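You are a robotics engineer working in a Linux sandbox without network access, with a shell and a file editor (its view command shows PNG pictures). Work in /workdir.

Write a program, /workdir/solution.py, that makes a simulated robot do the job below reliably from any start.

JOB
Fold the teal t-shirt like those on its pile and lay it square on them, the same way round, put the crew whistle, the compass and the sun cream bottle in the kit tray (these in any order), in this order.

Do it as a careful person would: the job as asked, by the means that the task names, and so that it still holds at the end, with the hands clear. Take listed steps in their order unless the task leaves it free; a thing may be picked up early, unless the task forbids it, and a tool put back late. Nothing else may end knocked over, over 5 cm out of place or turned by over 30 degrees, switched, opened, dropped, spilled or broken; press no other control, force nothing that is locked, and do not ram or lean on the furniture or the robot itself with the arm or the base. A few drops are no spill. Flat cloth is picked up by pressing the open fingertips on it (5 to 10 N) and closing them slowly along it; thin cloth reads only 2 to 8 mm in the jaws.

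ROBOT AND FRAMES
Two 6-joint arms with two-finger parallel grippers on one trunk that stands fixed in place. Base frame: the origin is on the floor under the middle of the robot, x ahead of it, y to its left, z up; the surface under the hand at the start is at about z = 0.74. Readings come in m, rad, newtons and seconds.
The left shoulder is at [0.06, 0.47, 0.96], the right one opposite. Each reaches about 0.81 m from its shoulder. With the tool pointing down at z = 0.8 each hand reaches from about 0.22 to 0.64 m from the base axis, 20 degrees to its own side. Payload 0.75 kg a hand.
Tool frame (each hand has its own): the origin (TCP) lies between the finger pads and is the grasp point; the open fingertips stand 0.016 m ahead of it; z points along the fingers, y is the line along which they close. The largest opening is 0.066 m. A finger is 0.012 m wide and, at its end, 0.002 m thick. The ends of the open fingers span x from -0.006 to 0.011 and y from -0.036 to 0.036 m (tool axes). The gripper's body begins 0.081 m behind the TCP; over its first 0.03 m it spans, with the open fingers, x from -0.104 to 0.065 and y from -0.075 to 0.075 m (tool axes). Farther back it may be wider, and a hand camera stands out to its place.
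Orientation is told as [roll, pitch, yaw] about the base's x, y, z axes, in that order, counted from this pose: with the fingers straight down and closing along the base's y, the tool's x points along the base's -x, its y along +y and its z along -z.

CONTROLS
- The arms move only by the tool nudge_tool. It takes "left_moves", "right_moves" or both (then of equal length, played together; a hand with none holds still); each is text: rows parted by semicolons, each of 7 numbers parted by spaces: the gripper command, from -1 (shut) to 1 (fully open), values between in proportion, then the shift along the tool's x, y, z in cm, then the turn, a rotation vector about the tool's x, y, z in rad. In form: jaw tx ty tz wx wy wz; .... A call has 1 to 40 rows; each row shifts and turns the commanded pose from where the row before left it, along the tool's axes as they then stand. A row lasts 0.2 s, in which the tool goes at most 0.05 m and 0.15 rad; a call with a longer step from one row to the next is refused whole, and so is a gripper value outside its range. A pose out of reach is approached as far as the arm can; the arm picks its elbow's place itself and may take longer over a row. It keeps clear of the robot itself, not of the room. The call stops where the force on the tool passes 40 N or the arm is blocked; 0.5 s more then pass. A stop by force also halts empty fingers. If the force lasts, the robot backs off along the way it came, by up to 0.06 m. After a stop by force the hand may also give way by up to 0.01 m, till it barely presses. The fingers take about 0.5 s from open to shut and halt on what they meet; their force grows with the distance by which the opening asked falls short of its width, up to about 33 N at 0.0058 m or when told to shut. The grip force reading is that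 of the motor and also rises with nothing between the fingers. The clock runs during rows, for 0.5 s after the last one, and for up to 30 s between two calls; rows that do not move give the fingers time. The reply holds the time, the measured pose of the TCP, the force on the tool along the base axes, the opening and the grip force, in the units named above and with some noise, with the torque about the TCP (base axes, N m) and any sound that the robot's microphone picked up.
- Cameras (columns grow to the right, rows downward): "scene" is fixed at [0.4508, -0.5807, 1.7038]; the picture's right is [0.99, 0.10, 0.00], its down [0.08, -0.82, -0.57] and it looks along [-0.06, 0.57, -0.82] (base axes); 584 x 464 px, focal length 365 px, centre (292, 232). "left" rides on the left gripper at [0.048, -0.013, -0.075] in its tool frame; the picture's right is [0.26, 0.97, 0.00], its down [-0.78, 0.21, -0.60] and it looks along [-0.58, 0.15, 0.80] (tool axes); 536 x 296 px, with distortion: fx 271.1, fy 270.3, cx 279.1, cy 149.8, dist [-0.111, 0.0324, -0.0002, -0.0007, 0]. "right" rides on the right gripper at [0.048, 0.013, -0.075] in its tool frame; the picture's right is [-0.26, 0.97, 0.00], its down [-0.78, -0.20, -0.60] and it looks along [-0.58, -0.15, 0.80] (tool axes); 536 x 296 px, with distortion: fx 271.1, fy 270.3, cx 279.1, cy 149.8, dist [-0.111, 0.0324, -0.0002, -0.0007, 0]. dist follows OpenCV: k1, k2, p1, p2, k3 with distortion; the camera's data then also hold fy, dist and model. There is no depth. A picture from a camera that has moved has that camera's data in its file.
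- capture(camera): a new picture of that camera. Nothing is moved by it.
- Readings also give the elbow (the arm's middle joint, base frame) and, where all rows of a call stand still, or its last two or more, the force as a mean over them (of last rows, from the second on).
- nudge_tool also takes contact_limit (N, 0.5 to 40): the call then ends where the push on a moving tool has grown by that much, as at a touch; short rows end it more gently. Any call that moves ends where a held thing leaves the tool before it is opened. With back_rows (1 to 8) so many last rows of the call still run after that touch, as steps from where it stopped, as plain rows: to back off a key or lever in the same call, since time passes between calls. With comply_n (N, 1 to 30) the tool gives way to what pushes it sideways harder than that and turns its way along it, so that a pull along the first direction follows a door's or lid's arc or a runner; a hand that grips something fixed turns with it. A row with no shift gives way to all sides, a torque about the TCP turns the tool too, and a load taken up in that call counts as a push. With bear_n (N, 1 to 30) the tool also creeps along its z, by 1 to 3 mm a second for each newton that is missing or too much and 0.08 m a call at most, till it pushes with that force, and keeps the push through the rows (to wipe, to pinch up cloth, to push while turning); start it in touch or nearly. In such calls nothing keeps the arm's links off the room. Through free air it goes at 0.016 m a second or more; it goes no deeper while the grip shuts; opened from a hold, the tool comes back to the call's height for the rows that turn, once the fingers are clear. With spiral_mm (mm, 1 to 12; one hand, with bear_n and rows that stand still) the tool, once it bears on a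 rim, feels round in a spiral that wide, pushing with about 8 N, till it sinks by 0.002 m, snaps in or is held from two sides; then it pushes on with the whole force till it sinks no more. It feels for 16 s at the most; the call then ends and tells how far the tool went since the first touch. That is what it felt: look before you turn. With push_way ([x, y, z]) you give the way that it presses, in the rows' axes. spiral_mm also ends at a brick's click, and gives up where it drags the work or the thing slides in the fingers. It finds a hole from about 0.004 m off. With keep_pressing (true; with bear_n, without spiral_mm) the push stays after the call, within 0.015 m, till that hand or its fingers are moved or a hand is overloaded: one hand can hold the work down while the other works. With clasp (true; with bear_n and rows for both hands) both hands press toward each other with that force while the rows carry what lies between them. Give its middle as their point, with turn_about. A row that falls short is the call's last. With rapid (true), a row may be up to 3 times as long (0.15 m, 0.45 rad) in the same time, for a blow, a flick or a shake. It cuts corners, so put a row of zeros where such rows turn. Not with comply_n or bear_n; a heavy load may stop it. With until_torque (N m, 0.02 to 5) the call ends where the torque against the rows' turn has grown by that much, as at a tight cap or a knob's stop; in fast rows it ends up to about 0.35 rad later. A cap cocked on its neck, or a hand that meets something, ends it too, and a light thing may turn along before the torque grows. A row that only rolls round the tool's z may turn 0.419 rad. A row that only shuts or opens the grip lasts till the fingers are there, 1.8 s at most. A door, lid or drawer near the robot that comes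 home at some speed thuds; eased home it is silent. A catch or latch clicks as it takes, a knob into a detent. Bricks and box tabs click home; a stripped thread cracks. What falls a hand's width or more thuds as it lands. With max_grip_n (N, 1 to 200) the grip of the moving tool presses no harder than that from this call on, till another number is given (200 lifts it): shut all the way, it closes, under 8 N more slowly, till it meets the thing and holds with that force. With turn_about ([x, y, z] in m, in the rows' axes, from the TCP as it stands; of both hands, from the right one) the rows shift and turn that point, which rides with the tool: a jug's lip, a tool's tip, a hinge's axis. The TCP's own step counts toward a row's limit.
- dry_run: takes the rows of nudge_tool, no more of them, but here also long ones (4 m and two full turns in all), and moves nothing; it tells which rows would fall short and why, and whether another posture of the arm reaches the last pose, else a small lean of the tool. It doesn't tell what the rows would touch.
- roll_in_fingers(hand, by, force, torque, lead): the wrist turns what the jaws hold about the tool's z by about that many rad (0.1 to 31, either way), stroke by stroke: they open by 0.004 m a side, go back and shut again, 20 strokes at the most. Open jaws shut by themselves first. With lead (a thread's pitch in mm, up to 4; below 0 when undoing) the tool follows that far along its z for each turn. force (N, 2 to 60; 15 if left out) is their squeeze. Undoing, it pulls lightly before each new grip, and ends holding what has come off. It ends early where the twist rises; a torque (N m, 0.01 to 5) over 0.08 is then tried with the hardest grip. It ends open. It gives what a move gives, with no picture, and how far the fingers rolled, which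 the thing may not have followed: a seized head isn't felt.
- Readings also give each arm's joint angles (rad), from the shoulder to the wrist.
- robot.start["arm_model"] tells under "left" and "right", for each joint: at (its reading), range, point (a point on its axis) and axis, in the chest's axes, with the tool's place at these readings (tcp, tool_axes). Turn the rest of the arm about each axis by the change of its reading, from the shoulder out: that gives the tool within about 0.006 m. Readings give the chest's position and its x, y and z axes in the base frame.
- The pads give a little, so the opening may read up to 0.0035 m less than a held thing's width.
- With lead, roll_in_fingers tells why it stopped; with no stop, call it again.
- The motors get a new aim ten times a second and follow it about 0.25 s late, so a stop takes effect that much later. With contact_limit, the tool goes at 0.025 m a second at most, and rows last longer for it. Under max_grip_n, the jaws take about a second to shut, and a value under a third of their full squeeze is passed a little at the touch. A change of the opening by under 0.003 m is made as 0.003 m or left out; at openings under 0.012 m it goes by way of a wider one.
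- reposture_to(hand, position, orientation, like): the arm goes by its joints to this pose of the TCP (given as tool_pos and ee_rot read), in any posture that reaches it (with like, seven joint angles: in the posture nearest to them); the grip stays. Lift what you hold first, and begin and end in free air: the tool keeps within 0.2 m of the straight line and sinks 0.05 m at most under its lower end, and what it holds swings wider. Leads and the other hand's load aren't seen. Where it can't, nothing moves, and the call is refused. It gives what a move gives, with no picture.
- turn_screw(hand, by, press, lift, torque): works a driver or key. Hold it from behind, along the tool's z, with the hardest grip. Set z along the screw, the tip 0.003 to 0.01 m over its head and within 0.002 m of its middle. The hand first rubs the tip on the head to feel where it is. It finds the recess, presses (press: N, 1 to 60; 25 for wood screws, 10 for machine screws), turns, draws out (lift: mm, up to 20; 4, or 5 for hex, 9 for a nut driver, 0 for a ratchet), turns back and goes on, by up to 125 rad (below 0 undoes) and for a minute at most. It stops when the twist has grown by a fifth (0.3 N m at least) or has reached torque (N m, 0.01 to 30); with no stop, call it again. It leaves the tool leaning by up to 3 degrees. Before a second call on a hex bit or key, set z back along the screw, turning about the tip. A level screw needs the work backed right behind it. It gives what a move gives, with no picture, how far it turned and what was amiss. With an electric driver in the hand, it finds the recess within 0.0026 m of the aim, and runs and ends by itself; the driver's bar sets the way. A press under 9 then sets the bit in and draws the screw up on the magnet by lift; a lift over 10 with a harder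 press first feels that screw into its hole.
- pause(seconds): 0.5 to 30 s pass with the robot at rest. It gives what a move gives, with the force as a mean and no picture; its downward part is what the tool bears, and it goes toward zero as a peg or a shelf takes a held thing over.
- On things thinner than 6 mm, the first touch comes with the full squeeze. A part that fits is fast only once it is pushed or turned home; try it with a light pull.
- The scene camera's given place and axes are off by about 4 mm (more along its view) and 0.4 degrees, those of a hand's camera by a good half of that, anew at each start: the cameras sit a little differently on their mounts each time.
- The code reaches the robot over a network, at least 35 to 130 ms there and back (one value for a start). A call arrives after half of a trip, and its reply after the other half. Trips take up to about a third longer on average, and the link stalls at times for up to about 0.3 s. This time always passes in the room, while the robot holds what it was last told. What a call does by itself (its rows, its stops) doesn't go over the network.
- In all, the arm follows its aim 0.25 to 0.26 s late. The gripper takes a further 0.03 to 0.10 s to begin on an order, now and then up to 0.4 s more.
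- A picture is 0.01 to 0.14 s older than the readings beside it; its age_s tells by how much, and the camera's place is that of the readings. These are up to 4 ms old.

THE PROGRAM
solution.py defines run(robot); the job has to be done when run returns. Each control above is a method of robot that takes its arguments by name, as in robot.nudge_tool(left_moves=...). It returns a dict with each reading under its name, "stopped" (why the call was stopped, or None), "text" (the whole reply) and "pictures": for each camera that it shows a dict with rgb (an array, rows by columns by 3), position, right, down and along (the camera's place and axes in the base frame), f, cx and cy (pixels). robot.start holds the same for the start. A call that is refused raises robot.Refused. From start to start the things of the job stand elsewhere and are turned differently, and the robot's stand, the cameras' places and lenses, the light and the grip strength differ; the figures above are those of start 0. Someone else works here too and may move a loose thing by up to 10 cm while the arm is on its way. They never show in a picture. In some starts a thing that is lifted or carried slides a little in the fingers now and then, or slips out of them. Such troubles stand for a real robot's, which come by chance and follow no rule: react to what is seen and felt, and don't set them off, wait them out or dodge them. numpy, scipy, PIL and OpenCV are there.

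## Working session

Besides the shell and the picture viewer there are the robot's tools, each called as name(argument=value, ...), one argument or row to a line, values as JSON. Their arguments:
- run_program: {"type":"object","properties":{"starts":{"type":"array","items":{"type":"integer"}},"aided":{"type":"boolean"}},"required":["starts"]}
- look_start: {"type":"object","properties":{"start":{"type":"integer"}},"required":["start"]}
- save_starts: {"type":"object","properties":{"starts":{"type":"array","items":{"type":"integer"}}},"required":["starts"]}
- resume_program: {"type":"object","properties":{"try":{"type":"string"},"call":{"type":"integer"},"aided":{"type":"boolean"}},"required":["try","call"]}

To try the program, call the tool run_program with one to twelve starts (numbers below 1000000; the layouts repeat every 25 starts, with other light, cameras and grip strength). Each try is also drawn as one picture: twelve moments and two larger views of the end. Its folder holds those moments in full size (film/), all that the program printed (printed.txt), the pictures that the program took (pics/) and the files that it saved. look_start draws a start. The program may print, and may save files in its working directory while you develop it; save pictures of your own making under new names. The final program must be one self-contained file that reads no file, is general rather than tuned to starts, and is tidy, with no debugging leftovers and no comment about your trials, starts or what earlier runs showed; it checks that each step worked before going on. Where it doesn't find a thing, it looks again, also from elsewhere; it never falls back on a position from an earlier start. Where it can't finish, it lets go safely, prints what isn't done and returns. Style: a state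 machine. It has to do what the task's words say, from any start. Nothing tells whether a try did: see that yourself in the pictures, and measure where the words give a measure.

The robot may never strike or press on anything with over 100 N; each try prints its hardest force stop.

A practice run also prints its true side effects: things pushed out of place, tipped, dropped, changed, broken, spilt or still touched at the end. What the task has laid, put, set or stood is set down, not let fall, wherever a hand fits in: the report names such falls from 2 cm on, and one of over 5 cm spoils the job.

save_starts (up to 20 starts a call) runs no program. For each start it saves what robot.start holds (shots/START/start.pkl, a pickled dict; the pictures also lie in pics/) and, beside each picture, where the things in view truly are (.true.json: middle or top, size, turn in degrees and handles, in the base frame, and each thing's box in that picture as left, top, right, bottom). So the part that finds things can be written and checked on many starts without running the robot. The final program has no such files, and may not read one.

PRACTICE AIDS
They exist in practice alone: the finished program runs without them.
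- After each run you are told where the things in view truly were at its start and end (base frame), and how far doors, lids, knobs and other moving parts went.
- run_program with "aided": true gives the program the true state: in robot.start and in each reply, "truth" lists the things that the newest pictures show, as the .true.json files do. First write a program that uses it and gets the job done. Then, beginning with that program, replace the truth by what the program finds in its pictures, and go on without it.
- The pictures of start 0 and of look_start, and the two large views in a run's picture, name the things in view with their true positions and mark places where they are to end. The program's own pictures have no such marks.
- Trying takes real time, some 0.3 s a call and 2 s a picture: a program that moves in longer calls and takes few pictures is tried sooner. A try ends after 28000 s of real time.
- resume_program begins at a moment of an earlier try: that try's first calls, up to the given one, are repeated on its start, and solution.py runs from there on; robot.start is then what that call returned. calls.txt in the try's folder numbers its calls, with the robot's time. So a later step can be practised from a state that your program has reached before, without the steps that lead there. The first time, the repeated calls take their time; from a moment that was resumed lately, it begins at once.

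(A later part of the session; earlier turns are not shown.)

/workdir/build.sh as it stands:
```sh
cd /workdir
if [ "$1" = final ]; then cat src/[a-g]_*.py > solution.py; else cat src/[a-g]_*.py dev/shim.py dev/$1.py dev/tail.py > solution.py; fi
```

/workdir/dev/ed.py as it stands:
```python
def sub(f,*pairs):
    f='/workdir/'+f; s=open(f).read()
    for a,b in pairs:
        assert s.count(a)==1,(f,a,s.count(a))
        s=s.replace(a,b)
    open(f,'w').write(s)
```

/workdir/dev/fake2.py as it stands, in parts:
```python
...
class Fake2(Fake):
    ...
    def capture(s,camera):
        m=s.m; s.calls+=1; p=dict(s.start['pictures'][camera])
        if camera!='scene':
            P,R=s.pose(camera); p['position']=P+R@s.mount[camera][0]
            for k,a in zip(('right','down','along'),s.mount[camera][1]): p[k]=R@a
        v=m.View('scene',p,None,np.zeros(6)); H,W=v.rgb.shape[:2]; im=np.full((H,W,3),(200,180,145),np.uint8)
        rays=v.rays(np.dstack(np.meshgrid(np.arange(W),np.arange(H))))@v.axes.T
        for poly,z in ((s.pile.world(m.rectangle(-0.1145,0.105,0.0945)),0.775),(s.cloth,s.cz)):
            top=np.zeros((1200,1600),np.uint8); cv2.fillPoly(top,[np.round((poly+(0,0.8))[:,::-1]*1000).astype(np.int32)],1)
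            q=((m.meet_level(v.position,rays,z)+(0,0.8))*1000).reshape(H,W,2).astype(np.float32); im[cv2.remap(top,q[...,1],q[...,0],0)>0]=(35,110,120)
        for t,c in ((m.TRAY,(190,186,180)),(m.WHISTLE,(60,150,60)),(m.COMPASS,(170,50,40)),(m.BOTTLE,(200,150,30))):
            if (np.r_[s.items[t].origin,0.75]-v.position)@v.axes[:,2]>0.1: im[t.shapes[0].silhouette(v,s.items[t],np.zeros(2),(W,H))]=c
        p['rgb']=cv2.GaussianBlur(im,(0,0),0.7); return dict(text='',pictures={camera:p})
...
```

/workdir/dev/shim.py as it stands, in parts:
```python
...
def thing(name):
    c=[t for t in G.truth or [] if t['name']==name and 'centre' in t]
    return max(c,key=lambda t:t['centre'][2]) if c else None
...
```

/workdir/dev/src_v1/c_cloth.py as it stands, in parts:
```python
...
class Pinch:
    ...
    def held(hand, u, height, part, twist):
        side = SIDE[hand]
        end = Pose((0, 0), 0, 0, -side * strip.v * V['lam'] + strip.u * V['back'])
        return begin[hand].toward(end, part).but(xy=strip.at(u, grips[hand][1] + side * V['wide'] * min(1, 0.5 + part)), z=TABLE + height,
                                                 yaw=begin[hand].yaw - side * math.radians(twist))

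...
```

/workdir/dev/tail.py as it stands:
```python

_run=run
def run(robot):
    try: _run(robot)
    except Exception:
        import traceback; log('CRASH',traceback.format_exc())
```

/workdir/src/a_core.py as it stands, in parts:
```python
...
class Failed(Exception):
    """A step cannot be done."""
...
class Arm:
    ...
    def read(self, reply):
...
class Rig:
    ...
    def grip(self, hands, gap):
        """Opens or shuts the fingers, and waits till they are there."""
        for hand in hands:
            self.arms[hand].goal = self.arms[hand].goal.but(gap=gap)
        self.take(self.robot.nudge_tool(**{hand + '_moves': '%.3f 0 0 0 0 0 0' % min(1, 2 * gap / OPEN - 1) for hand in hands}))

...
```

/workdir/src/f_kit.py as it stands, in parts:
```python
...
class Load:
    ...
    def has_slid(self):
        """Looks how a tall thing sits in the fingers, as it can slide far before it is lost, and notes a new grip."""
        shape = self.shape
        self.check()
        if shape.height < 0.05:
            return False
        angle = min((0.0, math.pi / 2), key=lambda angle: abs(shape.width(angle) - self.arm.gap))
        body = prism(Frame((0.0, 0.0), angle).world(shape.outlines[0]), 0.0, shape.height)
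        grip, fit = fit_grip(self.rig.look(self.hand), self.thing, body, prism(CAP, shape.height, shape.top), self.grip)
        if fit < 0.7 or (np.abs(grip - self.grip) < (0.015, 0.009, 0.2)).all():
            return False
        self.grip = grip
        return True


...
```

View /workdir/dev/t.png

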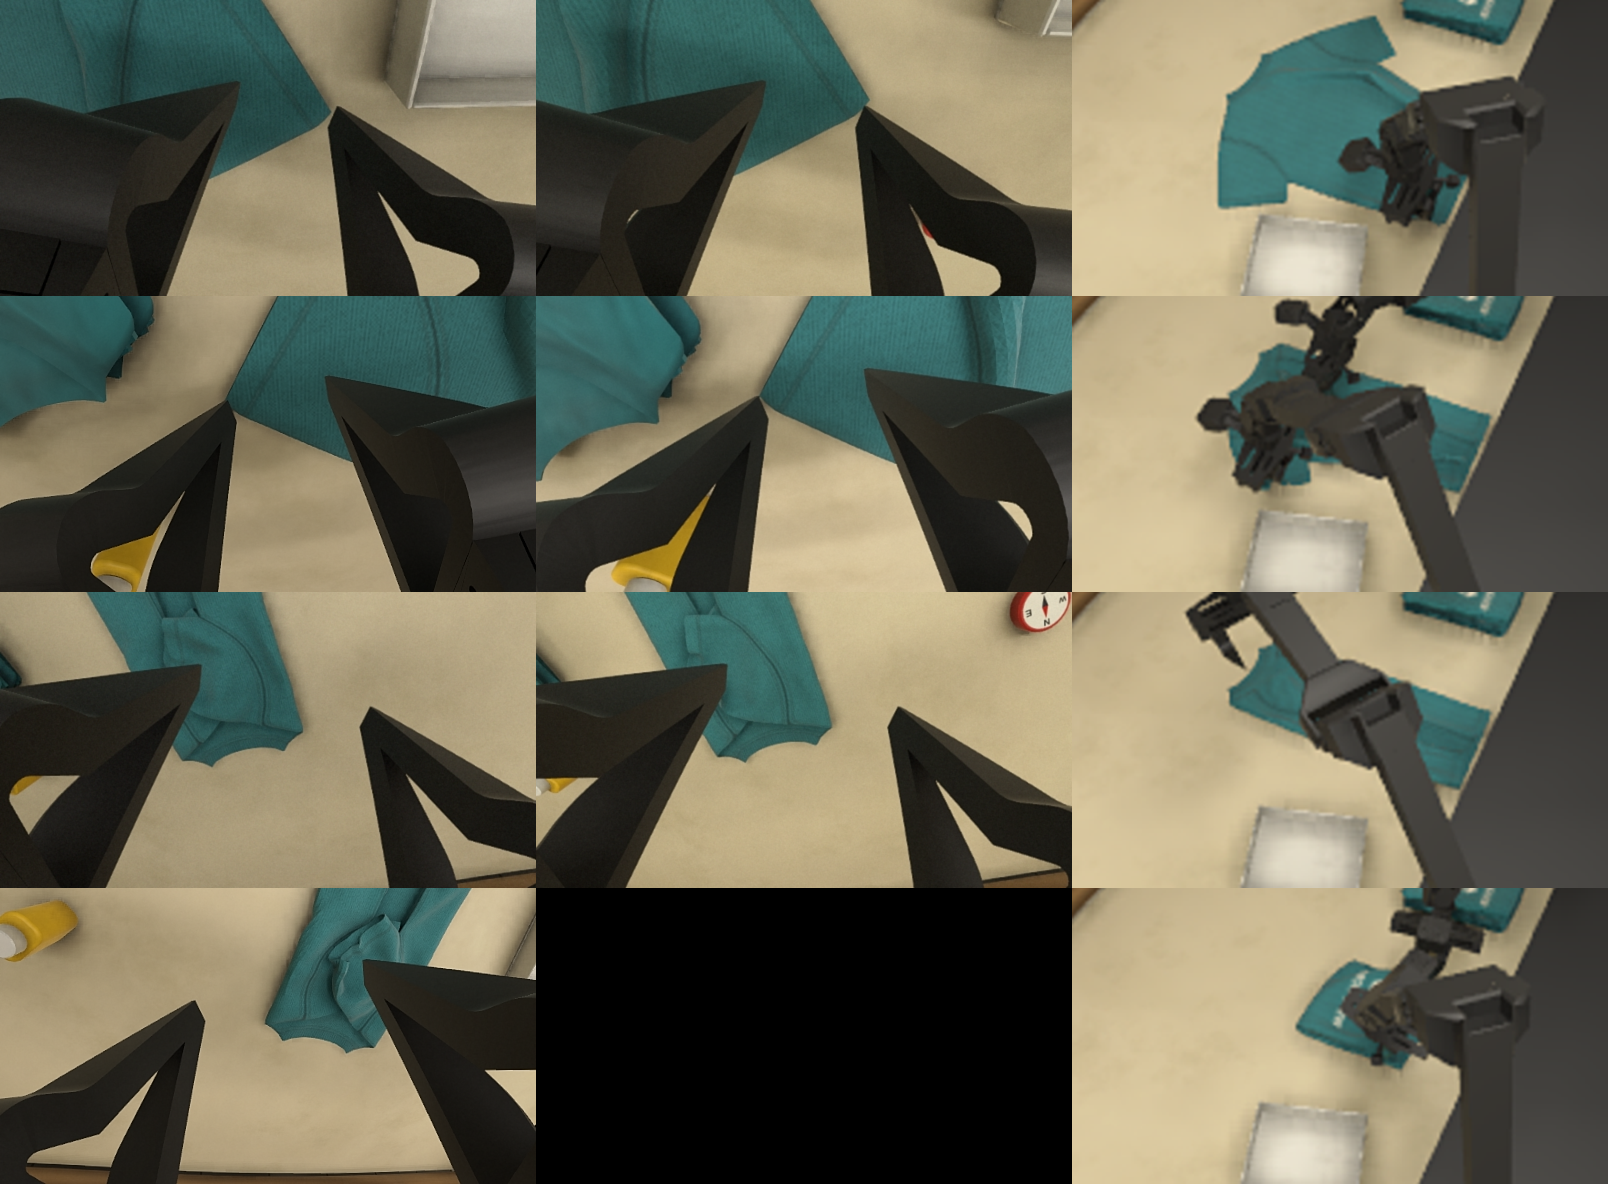

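```bash
cd /workdir; bash build.sh full; timeout 280 python3 dev/fake2.py 3 slip move 2>&1 | tail -12; grep GRIP /tmp/fake_start3/log.txt | cut -c1-140
```

```text
JOINT LIMIT left [ 1.56  0.58  0.    2.44 -1.04  1.44  3.03] call 295
JOINT LIMIT left [ 1.56  0.58  0.    2.44 -1.04  1.44  3.03] call 296
  set sun cream bottle [-0.127  0.003] z 0.087
the sun cream bottle slid in the fingers
the sun cream bottle slid in the fingers
JOINT LIMIT left [ 1.55  0.57  0.    2.45 -1.05  1.47  3.03] call 316
JOINT LIMIT left [ 1.55  0.59  0.    2.45 -1.06  1.46  3.05] call 316
JOINT LIMIT left [ 1.55  0.59  0.    2.45 -1.06  1.46  3.05] call 317
  set sun cream bottle [-0.121  0.003] z 0.09
pick_up: tried too often
Not done: the t-shirt is not folded square onto its pile; the sun cream bottle is not in the kit tray
time 469 calls 329
   fit_grip GRIP pass_on_r0 was [-0.331  35.2276 -1.1854] is [-15.  56.  16.] fit 0.68 truth [([0.547, -0.288, 0.783], 0, [0.74, 0.826])]
   fit_grip GRIP put_in_tray_l0 was [-0.017  35.0117 -0.061 ] is [-23.  56.  24.] fit 0.82 truth [([0.547, -0.288, 0.783], 0, [0.74, 0.826])
   fit_grip GRIP put_in_tray_l1 was [-23.1067  56.1748  23.5184] is [-22.  68.  62.] fit 0.91 truth [([0.547, -0.288, 0.783], 0, [0.74, 0.82
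   fit_grip GRIP put_in_tray_l2 was [-21.7356  67.8483  62.4768] is [-30. 138.  72.] fit 0.00 truth [([0.547, -0.288, 0.783], 0, [0.74, 0.82
   fit_grip GRIP put_in_tray_l3 was [-21.7356  67.8483  62.4768] is [-30. 138.  72.] fit 0.00 truth [([0.547, -0.288, 0.783], 0, [0.74, 0.82
   fit_grip GRIP put_in_tray_l4 was [-0.0071 35.0049 -0.0256] is [-30.  87.  22.] fit 0.79 truth [([0.547, -0.288, 0.783], 0, [0.74, 0.826])
   fit_grip GRIP put_in_tray_l5 was [-30.2882  86.6185  21.9634] is [-67.  98.  79.] fit 0.83 truth [([0.547, -0.288, 0.783], 0, [0.74, 0.82
   fit_grip GRIP put_in_tray_l6 was [-66.933   97.7344  79.2689] is [-75. 108.  89.] fit 0.00 truth [([0.547, -0.288, 0.783], 0, [0.74, 0.82
   fit_grip GRIP put_in_tray_l7 was [-66.933   97.7344  79.2689] is [-75. 108.  89.] fit 0.00 truth [([0.547, -0.288, 0.783], 0, [0.74, 0.82
   fit_grip GRIP put_in_tray_l8 was [-0.0089 35.0062 -0.032 ] is [-34.  89.  24.] fit 0.81 truth [([0.547, -0.288, 0.783], 0, [0.74, 0.826])
   fit_grip GRIP put_in_tray_l9 was [-34.0062  88.8419  23.6197] is [-81. 100.  80.] fit 0.79 truth [([0.547, -0.288, 0.783], 0, [0.74, 0.82
   fit_grip GRIP put_in_tray_l10 was [-81.3374  99.6364  80.235 ] is [-81. 100.  95.] fit 0.00 truth [([0.547, -0.288, 0.783], 0, [0.74, 0.8
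   fit_grip GRIP put_in_tray_l11 was [-0.0096 35.0066 -0.0344] is [-34.  89.  24.] fit 0.81 truth [([0.547, -0.288, 0.783], 0, [0.74, 0.826]
   fit_grip GRIP put_in_tray_l12 was [-34.2799  89.3782  23.5336] is [-88. 100.  80.] fit 0.78 truth [([0.547, -0.288, 0.783], 0, [0.74, 0.8
   fit_grip GRIP put_in_tray_l13 was [-88.1583  99.5277  80.1521] is [-88. 100.  94.] fit 0.00 truth [([0.547, -0.288, 0.783], 0, [0.74, 0.8
   fit_grip GRIP put_in_tray_l14 was [-88.1583  99.5277  80.1521] is [-88. 100.  94.] fit 0.00 truth [([0.547, -0.288, 0.783], 0, [0.74, 0.8
   fit_grip GRIP put_in_tray_l15 was [-0.0098 35.0068 -0.0352] is [-35.  89.  24.] fit 0.82 truth [([0.547, -0.288, 0.783], 0, [0.74, 0.826]
   fit_grip GRIP put_in_tray_l16 was [-34.7864  88.7349  24.1309] is [-69. 100.  80.] fit 0.81 truth [([0.547, -0.288, 0.783], 0, [0.74, 0.8
   fit_grip GRIP put_in_tray_l17 was [-68.6532 100.0089  80.4729] is [-69. 100.  95.] fit 0.00 truth [([0.547, -0.288, 0.783], 0, [0.74, 0.8
   fit_grip GRIP put_in_tray_l18 was [-68.6532 100.0089  80.4729] is [-69. 100.  95.] fit 0.00 truth [([0.547, -0.288, 0.783], 0, [0.74, 0.8
   fit_grip GRIP put_in_tray_l19 was [-0.0091 35.0063 -0.0326] is [-30.  87.  21.] fit 0.81 truth [([0.547, -0.288, 0.783], 0, [0.74, 0.826]
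   fit_grip GRIP put_in_tray_l20 was [-29.6423  87.1487  21.2782] is [-75.  96.  79.] fit 0.82 truth [([0.547, -0.288, 0.783], 0, [0.74, 0.8
   fit_grip GRIP put_in_tray_l21 was [-75.3822  96.2433  79.294 ] is [-83. 106.  89.] fit 0.00 truth [([0.547, -0.288, 0.783], 0, [0.74, 0.8
   fit_grip GRIP put_in_tray_l22 was [-75.3822  96.2433  79.294 ] is [-83. 106.  89.] fit 0.00 truth [([0.547, -0.288, 0.783], 0, [0.74, 0.8
   fit_grip GRIP put_in_tray_l23 was [-0.0093 35.0064 -0.0334] is [-35.  90.  24.] fit 0.81 truth [([0.547, -0.288, 0.783], 0, [0.74, 0.826]
   fit_grip GRIP put_in_tray_l24 was [-35.4411  90.1138  23.9165] is [-70. 100.  81.] fit 0.81 truth [([0.547, -0.288, 0.783], 0, [0.74, 0.8
   fit_grip GRIP put_in_tray_l25 was [-69.8762  99.8592  80.7325] is [-70. 100.  95.] fit 0.00 truth [([0.547, -0.288, 0.783], 0, [0.74, 0.8
   fit_grip GRIP put_in_tray_l26 was [-69.8762  99.8592  80.7325] is [-70. 100.  95.] fit 0.00 truth [([0.547, -0.288, 0.783], 0, [0.74, 0.8
```

```bash
cd /workdir; python3 - <<'EOF'
exec(open('dev/ed.py').read())
sub('src/f_kit.py',('''        if fit < 0.7 or (np.abs(grip - self.grip) < (0.015, 0.009, 0.2)).all():
            return False
''','''        credible = fit > 0.7 and abs(grip[0]) < 0.035 and grip[1] < shape.top
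        if not credible or (np.abs(grip - self.grip) < (0.015, 0.009, 0.2)).all():
            return False
        if abs(grip[2]) > 1.05:
            raise Failed('the %s has turned too far in the fingers to be stood up' % self.thing.name)
'''))
s=open('dev/fake2.py').read()
s=s.replace("            if (np.r_[s.items[t].origin,0.75]","            if (camera not in s.held or s.held[camera][0] is not t) and (np.r_[s.items[t].origin,0.75]")
open('dev/fake2.py','w').write(s)
EOF
bash build.sh full; timeout 280 python3 dev/fake2.py 3 slip move 2>&1 | tail -12
```

```text
pick_up: the compass is no longer where it was
put_in_tray: a move was stopped: slipped
  set compass [0.014 0.051] z 0.008
  set whistle [ 0.007 -0.031] z 0.006
  set sun cream bottle [-0.148 -0.369] z 0.028
  set sun cream bottle [-0.037  0.005] z 0.036
Not done: the t-shirt is not folded square onto its pile
time 307 calls 197
```

run_program(
  starts=[732,736,773,800,819,740,824,825,826,827,828,829],
  aided=true,
)

```text
start 732: the program ran to its end; ended at 283 s after 156 calls; force stops 0; side effects: none; picture: runs/055_start732/film.png
truly, at the start (base frame, m): teal t-shirt middle [0.461, 0.05, 0.742], its own corners (two of the hem, then the upper outer ends) [[0.23, -0.117, 0.742], [0.23, 0.216, 0.742], [0.576, 0.302, 0.743], [0.576, -0.202, 0.743]], the middle of its top edge [0.664, 0.05, 0.742], 100% lying open; crew whistle middle [0.576, 0.355, 0.75], turned -175.0 degrees; kit tray top [0.316, 0.361, 0.744], turned -91.0 degrees; compass middle [0.41, 0.532, 0.749], turned 24.0 degrees; sun cream bottle middle [0.609, -0.261, 0.783], turned -82.0 degrees; kit tray middle [0.316, 0.361, 0.757], turned -91.0 degrees; folded teal t-shirt middle [0.353, -0.32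, 0.771], turned -83.0 degrees; folded teal t-shirt middle [0.353, -0.313, 0.75], turned -86.0 degrees
truly, at the end (base frame, m): teal t-shirt middle [0.345, -0.322, 0.794], its own corners (two of the hem, then the upper outer ends) [[0.426, -0.29, 0.792], [0.424, -0.337, 0.79], [0.382, -0.3, 0.79], [0.376, -0.368, 0.795]], the middle of its top edge [0.459, -0.309, 0.783], 27% lying open; crew whistle middle [0.338, 0.33, 0.754], turned -180.0 degrees; kit tray top [0.316, 0.361, 0.744], turned -91.0 degrees; compass middle [0.334, 0.389, 0.753], turned -65.0 degrees; sun cream bottle middle [0.274, 0.367, 0.787], turned 3.0 degrees; kit tray middle [0.316, 0.361, 0.757], turned -91.0 degrees; folded teal t-shirt middle [0.353, -0.32, 0.771], turned -83.0 degrees; folded teal t-shirt middle [0.353, -0.313, 0.75], turned -86.0 degrees
The job is done.

start 736: the program ran to its end; ended at 295 s after 178 calls; force stops 0; side effects: none; picture: runs/055_start736/film.png
truly, at the start (base frame, m): teal t-shirt middle [0.461, 0.05, 0.742], its own corners (two of the hem, then the upper outer ends) [[0.23, -0.117, 0.742], [0.23, 0.216, 0.742], [0.576, 0.302, 0.743], [0.576, -0.202, 0.743]], the middle of its top edge [0.664, 0.05, 0.742], 100% lying open; crew whistle middle [0.504, 0.405, 0.75], turned -114.0 degrees; kit tray top [0.307, 0.371, 0.744], turned -94.0 degrees; compass middle [0.401, 0.532, 0.749], turned -59.0 degrees; sun cream bottle middle [0.62, -0.297, 0.783], turned 171.0 degrees; kit tray middle [0.307, 0.371, 0.757], turned -94.0 degrees; folded teal t-shirt middle [0.387, -0.32, 0.771], turned -92.0 degrees; folded teal t-shirt middle [0.385, -0.319, 0.75], turned -95.0 degrees
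truly, at the end (base frame, m): teal t-shirt middle [0.383, -0.324, 0.795], its own corners (two of the hem, then the upper outer ends) [[0.465, -0.32, 0.794], [0.46, -0.345, 0.794], [0.427, -0.287, 0.793], [0.41, -0.383, 0.797]], the middle of its top edge [0.493, -0.333, 0.783], 26% lying open; crew whistle middle [0.328, 0.331, 0.754], turned 175.0 degrees; kit tray top [0.307, 0.371, 0.744], turned -94.0 degrees; compass middle [0.328, 0.397, 0.753], turned 26.0 degrees; sun cream bottle middle [0.265, 0.374, 0.787], turned 174.0 degrees; kit tray middle [0.307, 0.371, 0.757], turned -94.0 degrees; folded teal t-shirt middle [0.387, -0.32, 0.771], turned -92.0 degrees; folded teal t-shirt middle [0.385, -0.319, 0.75], turned -95.0 degrees
pick_up: the fingers missed the whistle
the sun cream bottle slid in the fingers
The job is done.

start 773: the program ran to its end; ended at 282 s after 158 calls; force stops 0; side effects: none; picture: runs/055_start773/film.png
truly, at the start (base frame, m): teal t-shirt middle [0.461, 0.05, 0.742], its own corners (two of the hem, then the upper outer ends) [[0.229, -0.117, 0.742], [0.23, 0.216, 0.742], [0.576, 0.302, 0.743], [0.576, -0.203, 0.743]], the middle of its top edge [0.664, 0.05, 0.742], 100% lying open; crew whistle middle [0.408, 0.544, 0.75], turned 62.0 degrees; kit tray top [0.547, 0.456, 0.744], turned -11.0 degrees; compass middle [0.262, 0.3, 0.749], turned -105.0 degrees; sun cream bottle middle [0.513, -0.271, 0.783], turned -86.0 degrees; folded teal t-shirt middle [0.331, -0.296, 0.771], turned -90.0 degrees; folded teal t-shirt middle [0.329, -0.294, 0.75], turned -93.0 degrees; kit tray middle [0.547, 0.456, 0.757], turned -11.0 degrees
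truly, at the end (base frame, m): teal t-shirt middle [0.32, -0.296, 0.795], its own corners (two of the hem, then the upper outer ends) [[0.4, -0.264, 0.792], [0.396, -0.302, 0.794], [0.367, -0.279, 0.789], [0.354, -0.331, 0.795]], the middle of its top edge [0.432, -0.287, 0.783], 27% lying open; crew whistle middle [0.568, 0.415, 0.754], turned -8.0 degrees; kit tray top [0.551, 0.456, 0.744], turned -11.0 degrees; compass middle [0.58, 0.486, 0.753], turned -23.0 degrees; sun cream bottle middle [0.515, 0.464, 0.787], turned -5.0 degrees; folded teal t-shirt middle [0.331, -0.296, 0.771], turned -90.0 degrees; folded teal t-shirt middle [0.329, -0.294, 0.75], turned -93.0 degrees; kit tray middle [0.551, 0.456, 0.757], turned -11.0 degrees
The job is done.

start 800: the program ran to its end; ended at 279 s after 159 calls; force stops 0; side effects: none; picture: runs/055_start800/film.png
truly, at the start (base frame, m): teal t-shirt middle [0.461, 0.05, 0.742], its own corners (two of the hem, then the upper outer ends) [[0.229, -0.117, 0.742], [0.23, 0.216, 0.742], [0.576, 0.302, 0.743], [0.576, -0.203, 0.743]], the middle of its top edge [0.664, 0.05, 0.742], 100% lying open; crew whistle middle [0.371, 0.589, 0.75], turned -113.0 degrees; kit tray top [0.376, 0.354, 0.744], turned -97.0 degrees; compass middle [0.272, 0.612, 0.749], turned 41.0 degrees; sun cream bottle middle [0.575, -0.424, 0.783], turned 8.0 degrees; kit tray middle [0.376, 0.354, 0.757], turned -97.0 degrees; folded teal t-shirt middle [0.389, -0.347, 0.771], turned -77.0 degrees; folded teal t-shirt middle [0.387, -0.338, 0.75], turned -79.0 degrees
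truly, at the end (base frame, m): teal t-shirt middle [0.378, -0.349, 0.794], its own corners (two of the hem, then the upper outer ends) [[0.436, -0.304, 0.79], [0.453, -0.347, 0.79], [0.398, -0.302, 0.794], [0.414, -0.39, 0.794]], the middle of its top edge [0.49, -0.317, 0.783], 28% lying open; crew whistle middle [0.388, 0.319, 0.754], turned 169.0 degrees; kit tray top [0.375, 0.356, 0.744], turned -96.0 degrees; compass middle [0.394, 0.385, 0.753], turned 122.0 degrees; sun cream bottle middle [0.34, 0.364, 0.787], turned -1.0 degrees; folded teal t-shirt middle [0.389, -0.347, 0.771], turned -77.0 degrees; kit tray middle [0.375, 0.356, 0.757], turned -96.0 degrees; folded teal t-shirt middle [0.387, -0.338, 0.75], turned -79.0 degrees
The job is done.

start 819: the program ran to its end; ended at 294 s after 174 calls; force stops 1, the hardest at 40 N; side effects: none; picture: runs/055_start819/film.png
truly, at the start (base frame, m): teal t-shirt middle [0.461, 0.05, 0.742], its own corners (two of the hem, then the upper outer ends) [[0.229, -0.117, 0.742], [0.23, 0.216, 0.742], [0.576, 0.302, 0.743], [0.576, -0.203, 0.743]], the middle of its top edge [0.664, 0.05, 0.742], 100% lying open; crew whistle middle [0.378, 0.521, 0.75], turned -171.0 degrees; kit tray top [0.339, 0.381, 0.744], turned -110.0 degrees; compass middle [0.302, 0.588, 0.749], turned -1.0 degrees; sun cream bottle middle [0.699, -0.309, 0.783], turned -34.0 degrees; kit tray middle [0.339, 0.381, 0.757], turned -110.0 degrees; folded teal t-shirt middle [0.402, -0.342, 0.771], turned -106.0 degrees; folded teal t-shirt middle [0.401, -0.339, 0.75], turned -109.0 degrees
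truly, at the end (base frame, m): teal t-shirt middle [0.391, -0.342, 0.794], its own corners (two of the hem, then the upper outer ends) [[0.483, -0.339, 0.792], [0.467, -0.388, 0.791], [0.434, -0.328, 0.79], [0.408, -0.395, 0.796]], the middle of its top edge [0.501, -0.364, 0.783], 27% lying open; crew whistle middle [0.348, 0.341, 0.754], turned 160.0 degrees; kit tray top [0.339, 0.381, 0.744], turned -110.0 degrees; compass middle [0.366, 0.405, 0.753], turned 60.0 degrees; sun cream bottle middle [0.299, 0.396, 0.787], turned -20.0 degrees; kit tray middle [0.339, 0.381, 0.757], turned -110.0 degrees; folded teal t-shirt middle [0.402, -0.342, 0.771], turned -106.0 degrees; folded teal t-shirt middle [0.401, -0.339, 0.75], turned -109.0 degrees
pick_up: the fingers missed the compass
the sun cream bottle slid in the fingers
The job is done.

start 740: the program ran to its end; ended at 285 s after 166 calls; force stops 0; side effects: none; picture: runs/055_start740/film.png
truly, at the start (base frame, m): teal t-shirt middle [0.461, 0.05, 0.742], its own corners (two of the hem, then the upper outer ends) [[0.229, -0.117, 0.742], [0.23, 0.216, 0.742], [0.576, 0.302, 0.743], [0.576, -0.203, 0.743]], the middle of its top edge [0.664, 0.05, 0.742], 100% lying open; crew whistle middle [0.426, 0.519, 0.75], turned 171.0 degrees; kit tray top [0.352, 0.353, 0.744], turned -72.0 degrees; compass middle [0.309, 0.632, 0.749], turned -23.0 degrees; sun cream bottle middle [0.545, -0.274, 0.783], turned -41.0 degrees; kit tray middle [0.352, 0.353, 0.757], turned -72.0 degrees; folded teal t-shirt middle [0.349, -0.297, 0.771], turned -85.0 degrees; folded teal t-shirt middle [0.349, -0.291, 0.75], turned -87.0 degrees
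truly, at the end (base frame, m): teal t-shirt middle [0.346, -0.305, 0.795], its own corners (two of the hem, then the upper outer ends) [[0.421, -0.272, 0.791], [0.421, -0.323, 0.79], [0.408, -0.298, 0.786], [0.356, -0.315, 0.794]], the middle of its top edge [0.458, -0.296, 0.783], 26% lying open; crew whistle middle [0.383, 0.33, 0.754], turned -161.0 degrees; kit tray top [0.352, 0.353, 0.744], turned -72.0 degrees; compass middle [0.36, 0.389, 0.753], turned -97.0 degrees; sun cream bottle middle [0.313, 0.337, 0.787], turned 19.0 degrees; kit tray middle [0.352, 0.353, 0.757], turned -72.0 degrees; folded teal t-shirt middle [0.349, -0.297, 0.771], turned -85.0 degrees; folded teal t-shirt middle [0.349, -0.291, 0.75], turned -87.0 degrees
the sun cream bottle slid in the fingers
The job is done.

start 824: the program ran to its end; ended at 295 s after 158 calls; force stops 0; side effects: none; picture: runs/055_start824/film.png
truly, at the start (base frame, m): teal t-shirt middle [0.461, 0.05, 0.742], its own corners (two of the hem, then the upper outer ends) [[0.229, -0.117, 0.742], [0.23, 0.216, 0.742], [0.576, 0.302, 0.743], [0.576, -0.203, 0.743]], the middle of its top edge [0.664, 0.05, 0.742], 100% lying open; crew whistle middle [0.468, 0.525, 0.75], turned 134.0 degrees; kit tray top [0.311, 0.341, 0.744], turned -83.0 degrees; compass middle [0.368, 0.592, 0.749], turned -78.0 degrees; sun cream bottle middle [0.605, -0.25, 0.783], turned -171.0 degrees; kit tray middle [0.311, 0.341, 0.757], turned -83.0 degrees; folded teal t-shirt middle [0.376, -0.319, 0.771], turned -98.0 degrees; folded teal t-shirt middle [0.374, -0.321, 0.75], turned -101.0 degrees
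truly, at the end (base frame, m): teal t-shirt middle [0.371, -0.312, 0.794], its own corners (two of the hem, then the upper outer ends) [[0.454, -0.295, 0.792], [0.442, -0.344, 0.793], [0.41, -0.289, 0.791], [0.378, -0.346, 0.794]], the middle of its top edge [0.476, -0.333, 0.787], 28% lying open; crew whistle middle [0.334, 0.314, 0.754], turned -177.0 degrees; kit tray top [0.311, 0.341, 0.744], turned -83.0 degrees; compass middle [0.317, 0.376, 0.753], turned -158.0 degrees; sun cream bottle middle [0.271, 0.337, 0.787], turned -170.0 degrees; kit tray middle [0.311, 0.341, 0.757], turned -83.0 degrees; folded teal t-shirt middle [0.376, -0.319, 0.771], turned -98.0 degrees; folded teal t-shirt middle [0.374, -0.321, 0.75], turned -101.0 degrees
The job is done.

start 825: the program ran to its end; ended at 292 s after 163 calls; force stops 0; side effects: none; picture: runs/055_start825/film.png
truly, at the start (base frame, m): teal t-shirt middle [0.461, 0.05, 0.742], its own corners (two of the hem, then the upper outer ends) [[0.229, -0.117, 0.742], [0.23, 0.216, 0.742], [0.576, 0.302, 0.743], [0.576, -0.203, 0.743]], the middle of its top edge [0.664, 0.05, 0.742], 100% lying open; crew whistle middle [0.371, 0.589, 0.75], turned -113.0 degrees; kit tray top [0.376, 0.354, 0.744], turned -97.0 degrees; compass middle [0.272, 0.612, 0.749], turned 41.0 degrees; sun cream bottle middle [0.575, -0.424, 0.783], turned 8.0 degrees; kit tray middle [0.376, 0.354, 0.757], turned -97.0 degrees; folded teal t-shirt middle [0.389, -0.347, 0.771], turned -77.0 degrees; folded teal t-shirt middle [0.387, -0.338, 0.75], turned -79.0 degrees
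truly, at the end (base frame, m): teal t-shirt middle [0.381, -0.356, 0.795], its own corners (two of the hem, then the upper outer ends) [[0.448, -0.311, 0.793], [0.457, -0.359, 0.791], [0.422, -0.313, 0.79], [0.427, -0.395, 0.796]], the middle of its top edge [0.486, -0.32, 0.783], 27% lying open; crew whistle middle [0.387, 0.325, 0.754], turned 175.0 degrees; kit tray top [0.373, 0.362, 0.744], turned -94.0 degrees; compass middle [0.393, 0.394, 0.753], turned 125.0 degrees; sun cream bottle middle [0.334, 0.369, 0.787], turned -5.0 degrees; folded teal t-shirt middle [0.389, -0.347, 0.771], turned -77.0 degrees; kit tray middle [0.373, 0.362, 0.757], turned -94.0 degrees; folded teal t-shirt middle [0.387, -0.338, 0.75], turned -79.0 degrees
the sun cream bottle slid in the fingers
The job is done.

start 826: the program ran to its end; ended at 283 s after 171 calls; force stops 0; side effects: none; picture: runs/055_start826/film.png
truly, at the start (base frame, m): teal t-shirt middle [0.461, 0.05, 0.742], its own corners (two of the hem, then the upper outer ends) [[0.229, -0.117, 0.742], [0.23, 0.216, 0.742], [0.576, 0.302, 0.743], [0.576, -0.203, 0.743]], the middle of its top edge [0.664, 0.05, 0.742], 100% lying open; crew whistle middle [0.237, 0.548, 0.75], turned -21.0 degrees; kit tray top [0.319, 0.339, 0.744], turned -88.0 degrees; compass middle [0.388, 0.487, 0.749], turned 152.0 degrees; sun cream bottle middle [0.611, -0.25, 0.783], turned -87.0 degrees; kit tray middle [0.319, 0.339, 0.757], turned -88.0 degrees; folded teal t-shirt middle [0.337, -0.302, 0.771], turned -91.0 degrees; folded teal t-shirt middle [0.336, -0.301, 0.75], turned -94.0 degrees
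truly, at the end (base frame, m): teal t-shirt middle [0.33, -0.3, 0.794], its own corners (two of the hem, then the upper outer ends) [[0.42, -0.268, 0.792], [0.417, -0.333, 0.79], [0.36, -0.303, 0.79], [0.349, -0.348, 0.795]], the middle of its top edge [0.443, -0.306, 0.791], 27% lying open; crew whistle middle [0.347, 0.308, 0.754], turned 6.0 degrees; kit tray top [0.319, 0.339, 0.744], turned -88.0 degrees; compass middle [0.337, 0.369, 0.753], turned 67.0 degrees; sun cream bottle middle [0.281, 0.338, 0.787], turned 5.0 degrees; kit tray middle [0.319, 0.339, 0.757], turned -88.0 degrees; folded teal t-shirt middle [0.338, -0.306, 0.771], turned -91.0 degrees; folded teal t-shirt middle [0.336, -0.301, 0.75], turned -94.0 degrees
the sun cream bottle slid in the fingers
The job is done.

start 827: the program ran to its end; ended at 272 s after 160 calls; force stops 0; side effects: none; picture: runs/055_start827/film.png
truly, at the start (base frame, m): teal t-shirt middle [0.461, 0.05, 0.742], its own corners (two of the hem, then the upper outer ends) [[0.229, -0.117, 0.742], [0.23, 0.216, 0.742], [0.576, 0.302, 0.743], [0.576, -0.203, 0.743]], the middle of its top edge [0.664, 0.05, 0.742], 100% lying open; crew whistle middle [0.455, 0.477, 0.75], turned 179.0 degrees; kit tray top [0.309, 0.404, 0.744], turned -83.0 degrees; compass middle [0.462, 0.535, 0.749], turned -172.0 degrees; sun cream bottle middle [0.626, -0.336, 0.783], turned 150.0 degrees; kit tray middle [0.309, 0.404, 0.757], turned -83.0 degrees; folded teal t-shirt middle [0.367, -0.329, 0.771], turned -104.0 degrees; folded teal t-shirt middle [0.365, -0.327, 0.75], turned -107.0 degrees
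truly, at the end (base frame, m): teal t-shirt middle [0.351, -0.331, 0.794], its own corners (two of the hem, then the upper outer ends) [[0.43, -0.319, 0.79], [0.423, -0.366, 0.792], [0.384, -0.316, 0.793], [0.363, -0.365, 0.796]], the middle of its top edge [0.46, -0.368, 0.783], 29% lying open; crew whistle middle [0.333, 0.367, 0.754], turned -175.0 degrees; kit tray top [0.309, 0.403, 0.744], turned -83.0 degrees; compass middle [0.327, 0.431, 0.753], turned 147.0 degrees; sun cream bottle middle [0.277, 0.396, 0.787], turned -175.0 degrees; kit tray middle [0.309, 0.403, 0.757], turned -83.0 degrees; folded teal t-shirt middle [0.367, -0.33, 0.771], turned -104.0 degrees; folded teal t-shirt middle [0.365, -0.327, 0.75], turned -107.0 degrees
the sun cream bottle slid in the fingers
The job is done.

start 828: the program ran to its end; ended at 280 s after 160 calls; force stops 0; side effects: none; picture: runs/055_start828/film.png
truly, at the start (base frame, m): teal t-shirt middle [0.461, 0.05, 0.742], its own corners (two of the hem, then the upper outer ends) [[0.23, -0.117, 0.742], [0.23, 0.216, 0.742], [0.576, 0.302, 0.743], [0.576, -0.202, 0.743]], the middle of its top edge [0.664, 0.05, 0.742], 100% lying open; crew whistle middle [0.507, 0.326, 0.75], turned 82.0 degrees; kit tray top [0.343, 0.382, 0.744], turned -59.0 degrees; compass middle [0.321, 0.532, 0.749], turned 176.0 degrees; sun cream bottle middle [0.547, -0.288, 0.783], turned -130.0 degrees; kit tray middle [0.343, 0.382, 0.757], turned -59.0 degrees; folded teal t-shirt middle [0.346, -0.318, 0.771], turned -88.0 degrees; folded teal t-shirt middle [0.345, -0.314, 0.75], turned -91.0 degrees
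truly, at the end (base frame, m): teal t-shirt middle [0.331, -0.322, 0.795], its own corners (two of the hem, then the upper outer ends) [[0.408, -0.292, 0.791], [0.408, -0.335, 0.794], [0.383, -0.306, 0.788], [0.365, -0.374, 0.801]], the middle of its top edge [0.445, -0.317, 0.79], 26% lying open; crew whistle middle [0.381, 0.362, 0.754], turned 31.0 degrees; kit tray top [0.343, 0.382, 0.744], turned -59.0 degrees; compass middle [0.342, 0.41, 0.753], turned 117.0 degrees; sun cream bottle middle [0.311, 0.365, 0.787], turned -152.0 degrees; kit tray middle [0.343, 0.382, 0.757], turned -59.0 degrees; folded teal t-shirt middle [0.346, -0.318, 0.771], turned -88.0 degrees; folded teal t-shirt middle [0.345, -0.314, 0.75], turned -91.0 degrees
the sun cream bottle slid in the fingers
The job is done.

start 829: the program ran to its end; ended at 285 s after 168 calls; force stops 0; side effects: none; picture: runs/055_start829/film.png
truly, at the start (base frame, m): teal t-shirt middle [0.461, 0.05, 0.742], its own corners (two of the hem, then the upper outer ends) [[0.23, -0.117, 0.742], [0.23, 0.216, 0.742], [0.576, 0.302, 0.743], [0.576, -0.202, 0.743]], the middle of its top edge [0.664, 0.05, 0.742], 100% lying open; crew whistle middle [0.496, 0.569, 0.75], turned -150.0 degrees; kit tray top [0.394, 0.371, 0.744], turned -74.0 degrees; compass middle [0.238, 0.449, 0.749], turned 18.0 degrees; sun cream bottle middle [0.566, -0.258, 0.783], turned 113.0 degrees; kit tray middle [0.394, 0.371, 0.757], turned -74.0 degrees; folded teal t-shirt middle [0.353, -0.288, 0.771], turned -89.0 degrees; folded teal t-shirt middle [0.351, -0.285, 0.75], turned -91.0 degrees
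truly, at the end (base frame, m): teal t-shirt middle [0.337, -0.295, 0.795], its own corners (two of the hem, then the upper outer ends) [[0.402, -0.259, 0.792], [0.405, -0.304, 0.791], [0.394, -0.278, 0.787], [0.386, -0.334, 0.795]], the middle of its top edge [0.456, -0.291, 0.786], 28% lying open; crew whistle middle [0.426, 0.332, 0.754], turned -167.0 degrees; kit tray top [0.396, 0.365, 0.744], turned -74.0 degrees; compass middle [0.41, 0.391, 0.753], turned -57.0 degrees; sun cream bottle middle [0.365, 0.349, 0.787], turned -164.0 degrees; kit tray middle [0.396, 0.365, 0.757], turned -74.0 degrees; folded teal t-shirt middle [0.353, -0.288, 0.771], turned -89.0 degrees; folded teal t-shirt middle [0.351, -0.285, 0.75], turned -91.0 degrees
The job is done.
```

```bash
cd /workdir; for d in runs/055_start*; do echo == $d; grep "GRIP\|SAID\|CRASH\|left the tool" $d/log.txt | sed 's/   fit_grip GRIP//' | cut -c1-170; done
```

```text
== runs/055_start732
 pass_on_r0 was [ 0.04  35.028  0.144] is [-2. 30.  3.] fit 0.85 truth [([0.4, -0.002, 0.806], 2, [0.762, 0.85])]
 put_in_tray_l0 was [ 0.034 35.023  0.12 ] is [-1. 29.  0.] fit 0.89 truth [([0.326, 0.218, 0.815], 1, [0.772, 0.858])]
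 put_in_tray_l1 was [ 0.034 35.023  0.12 ] is [-2. 28. -1.] fit 0.83 truth [([0.275, 0.364, 0.859], 0, [0.816, 0.902])]
SAID The job is done.
== runs/055_start736
SAID pick_up: the fingers missed the whistle
 pass_on_r0 was [-0.064 35.044 -0.229] is [-6. 32.  1.] fit 0.87 truth [([0.405, -0.002, 0.807], 0, [0.764, 0.851])]
 put_in_tray_l0 was [-0.089 35.061 -0.319] is [-7. 26.  1.] fit 0.87 truth [([0.329, 0.222, 0.817], 1, [0.774, 0.861])]
SAID the sun cream bottle slid in the fingers
 put_in_tray_l1 was [-7.312 25.932  0.757] is [-8. 27.  2.] fit 0.87 truth [([0.328, 0.222, 0.817], 1, [0.774, 0.861])]
 put_in_tray_l2 was [-7.312 25.932  0.757] is [-9. 27.  0.] fit 0.87 truth [([0.269, 0.373, 0.853], 2, [0.809, 0.897])]
SAID The job is done.
== runs/055_start740
 pass_on_r0 was [-0.025 35.017 -0.088] is [-7. 39.  2.] fit 0.85 truth [([0.408, 0.001, 0.802], 0, [0.758, 0.845])]
 put_in_tray_l0 was [-0.083 35.057 -0.296] is [-4. 27.  1.] fit 0.88 truth [([0.358, 0.191, 0.817], 1, [0.774, 0.86])]
 put_in_tray_l1 was [-0.083 35.057 -0.296] is [-4. 26.  0.] fit 0.87 truth [([0.318, 0.342, 0.864], 1, [0.821, 0.907])]
SAID the sun cream bottle slid in the fingers
 put_in_tray_l2 was [-3.762 25.549  0.039] is [-4. 27.  1.] fit 0.87 truth [([0.314, 0.34, 0.864], 1, [0.82, 0.907])]
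SAID The job is done.
== runs/055_start773
 pass_on_r0 was [-0.025 35.017 -0.089] is [-5. 35.  2.] fit 0.85 truth [([0.404, 0.001, 0.808], 0, [0.765, 0.851])]
 put_in_tray_l0 was [-0.106 35.073 -0.381] is [-5. 34.  0.] fit 0.87 truth [([0.477, 0.309, 0.806], 0, [0.763, 0.85])]
 put_in_tray_l1 was [-0.106 35.073 -0.381] is [-5. 32. -1.] fit 0.85 truth [([0.522, 0.463, 0.861], 0, [0.818, 0.904])]
SAID The job is done.
== runs/055_start800
 pass_on_r0 was [-0.007 35.005 -0.026] is [-5. 30.  1.] fit 0.87 truth [([0.405, -0.006, 0.805], 1, [0.762, 0.849])]
 put_in_tray_l0 was [ 0.037 35.025  0.133] is [-3. 29. -0.] fit 0.85 truth [([0.366, 0.206, 0.81], 0, [0.767, 0.854])]
 put_in_tray_l1 was [ 0.037 35.025  0.133] is [-3. 29. -1.] fit 0.83 truth [([0.334, 0.36, 0.857], 0, [0.814, 0.9])]
SAID The job is done.
== runs/055_start819
SAID pick_up: the fingers missed the compass
 pass_on_r0 was [ 9.895 41.803 35.436] is [ 8. 38. 38.] fit 0.91 truth [([0.398, -0.008, 0.798], 3, [0.755, 0.842])]
 put_in_tray_l0 was [-0.071 35.049 -0.254] is [-4. 24. -0.] fit 0.85 truth [([0.346, 0.222, 0.818], 0, [0.775, 0.861])]
SAID the sun cream bottle slid in the fingers
 put_in_tray_l1 was [-3.783 24.383 -0.033] is [-4. 25. -0.] fit 0.86 truth [([0.347, 0.223, 0.818], 0, [0.775, 0.861])]
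 put_in_tray_l2 was [-3.783 24.383 -0.033] is [-4. 24. -1.] fit 0.82 truth [([0.3, 0.396, 0.852], 1, [0.809, 0.896])]
SAID The job is done.
== runs/055_start824
 pass_on_r0 was [-0.035 35.024 -0.126] is [-3. 31.  1.] fit 0.88 truth [([0.4, -0.001, 0.806], 0, [0.763, 0.849])]
 put_in_tray_l0 was [ 0.02  35.014  0.072] is [-0. 27. -1.] fit 0.82 truth [([0.323, 0.193, 0.81], 0, [0.767, 0.854])]
 put_in_tray_l1 was [ 0.02  35.014  0.072] is [-2. 27. -3.] fit 0.78 truth [([0.269, 0.337, 0.861], 1, [0.818, 0.904])]
SAID The job is done.
== runs/055_start825
 pass_on_r0 was [-0.04  35.028 -0.144] is [-6. 31.  0.] fit 0.86 truth [([0.404, -0.006, 0.804], 1, [0.76, 0.847])]
 put_in_tray_l0 was [-0.141 35.097 -0.505] is [-3. 24. -2.] fit 0.82 truth [([0.366, 0.21, 0.814], 1, [0.77, 0.857])]
SAID the sun cream bottle slid in the fingers
 put_in_tray_l1 was [-3.467 24.384 -1.649] is [-4. 25. -1.] fit 0.84 truth [([0.362, 0.227, 0.814], 1, [0.771, 0.858])]
 put_in_tray_l2 was [-3.467 24.384 -1.649] is [-4. 24. -2.] fit 0.79 truth [([0.332, 0.367, 0.85], 1, [0.806, 0.893])]
SAID The job is done.
== runs/055_start826
 pass_on_r0 was [-0.093 35.064 -0.334] is [-2. 27. -0.] fit 0.85 truth [([0.405, -0.009, 0.809], 2, [0.766, 0.853])]
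 put_in_tray_l0 was [-0.006 35.004 -0.023] is [-3. 26. -1.] fit 0.81 truth [([0.335, 0.19, 0.812], 0, [0.769, 0.855])]
SAID the sun cream bottle slid in the fingers
 put_in_tray_l1 was [-2.863 25.713 -1.114] is [-4. 27. -1.] fit 0.84 truth [([0.337, 0.188, 0.816], 1, [0.773, 0.859])]
 put_in_tray_l2 was [-2.863 25.713 -1.114] is [-4. 26. -2.] fit 0.80 truth [([0.279, 0.337, 0.848], 1, [0.805, 0.892])]
SAID The job is done.
== runs/055_start827
 pass_on_r0 was [-0.041 35.028 -0.148] is [-9. 46. 24.] fit 0.88 truth [([0.406, -0.001, 0.788], 27, [0.74, 0.836])]
SAID the sun cream bottle slid in the fingers
 pass_on_r1 was [-8.608 46.263 24.4  ] is [-9. 46. 26.] fit 0.90 truth [([0.398, -0.001, 0.791], 3, [0.747, 0.836])]
 put_in_tray_l0 was [ 0.032 35.022  0.115] is [-4. 30. -0.] fit 0.84 truth [([0.324, 0.245, 0.807], 1, [0.764, 0.85])]
 put_in_tray_l1 was [ 0.032 35.022  0.115] is [-5. 30. -2.] fit 0.79 truth [([0.274, 0.396, 0.855], 0, [0.812, 0.898])]
SAID The job is done.
== runs/055_start828
 pass_on_r0 was [-0.026 35.018 -0.093] is [-4. 29.  1.] fit 0.86 truth [([0.398, 0.0, 0.807], 1, [0.763, 0.85])]
 put_in_tray_l0 was [ 0.064 35.044  0.229] is [-10.  46.  36.] fit 0.89 truth [([0.35, 0.213, 0.79], 34, [0.743, 0.838])]
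SAID the sun cream bottle slid in the fingers
 put_in_tray_l1 was [-10.15   46.456  36.102] is [-11.  45.  36.] fit 0.91 truth [([0.354, 0.214, 0.809], 2, [0.765, 0.852])]
 put_in_tray_l2 was [-10.15   46.456  36.102] is [-11.  46.  36.] fit 0.88 truth [([0.31, 0.36, 0.856], 2, [0.812, 0.9])]
SAID The job is done.
== runs/055_start829
 pass_on_r0 was [ 0.014 35.01   0.051] is [-4. 33.  1.] fit 0.85 truth [([0.401, -0.003, 0.803], 0, [0.76, 0.846])]
 put_in_tray_l0 was [-0.032 35.022 -0.113] is [-7. 34.  3.] fit 0.86 truth [([0.38, 0.192, 0.81], 1, [0.767, 0.853])]
 put_in_tray_l1 was [-0.032 35.022 -0.113] is [-7. 34.  2.] fit 0.86 truth [([0.367, 0.35, 0.857], 0, [0.814, 0.9])]
SAID The job is done.
```

```bash
cd /workdir && ls src && wc -l src/* && cat build.sh && grep -n STOP runs/055_start819/log.txt | head
```

```text
a_core.py
b_shirt.py
c_cloth.py
d_transfer.py
e_things.py
f_kit.py
g_job.py
  430 src/a_core.py
  171 src/b_shirt.py
  210 src/c_cloth.py
  189 src/d_transfer.py
  163 src/e_things.py
  233 src/f_kit.py
  180 src/g_job.py
 1576 total
cd /workdir
if [ "$1" = final ]; then cat src/[a-g]_*.py > solution.py; else cat src/[a-g]_*.py dev/shim.py dev/$1.py dev/tail.py > solution.py; fi
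138:      ! STOP stopped in row 1 (left hand): the force on the tool passed its limit at 40 N (the readings are from after the stop); the commanded pose is now the mea
246:      ! STOP stopped in row 14 (left hand): the force on the tool changed by as much as was asked; the commanded pose now lies on the row's line, as far along as t
```

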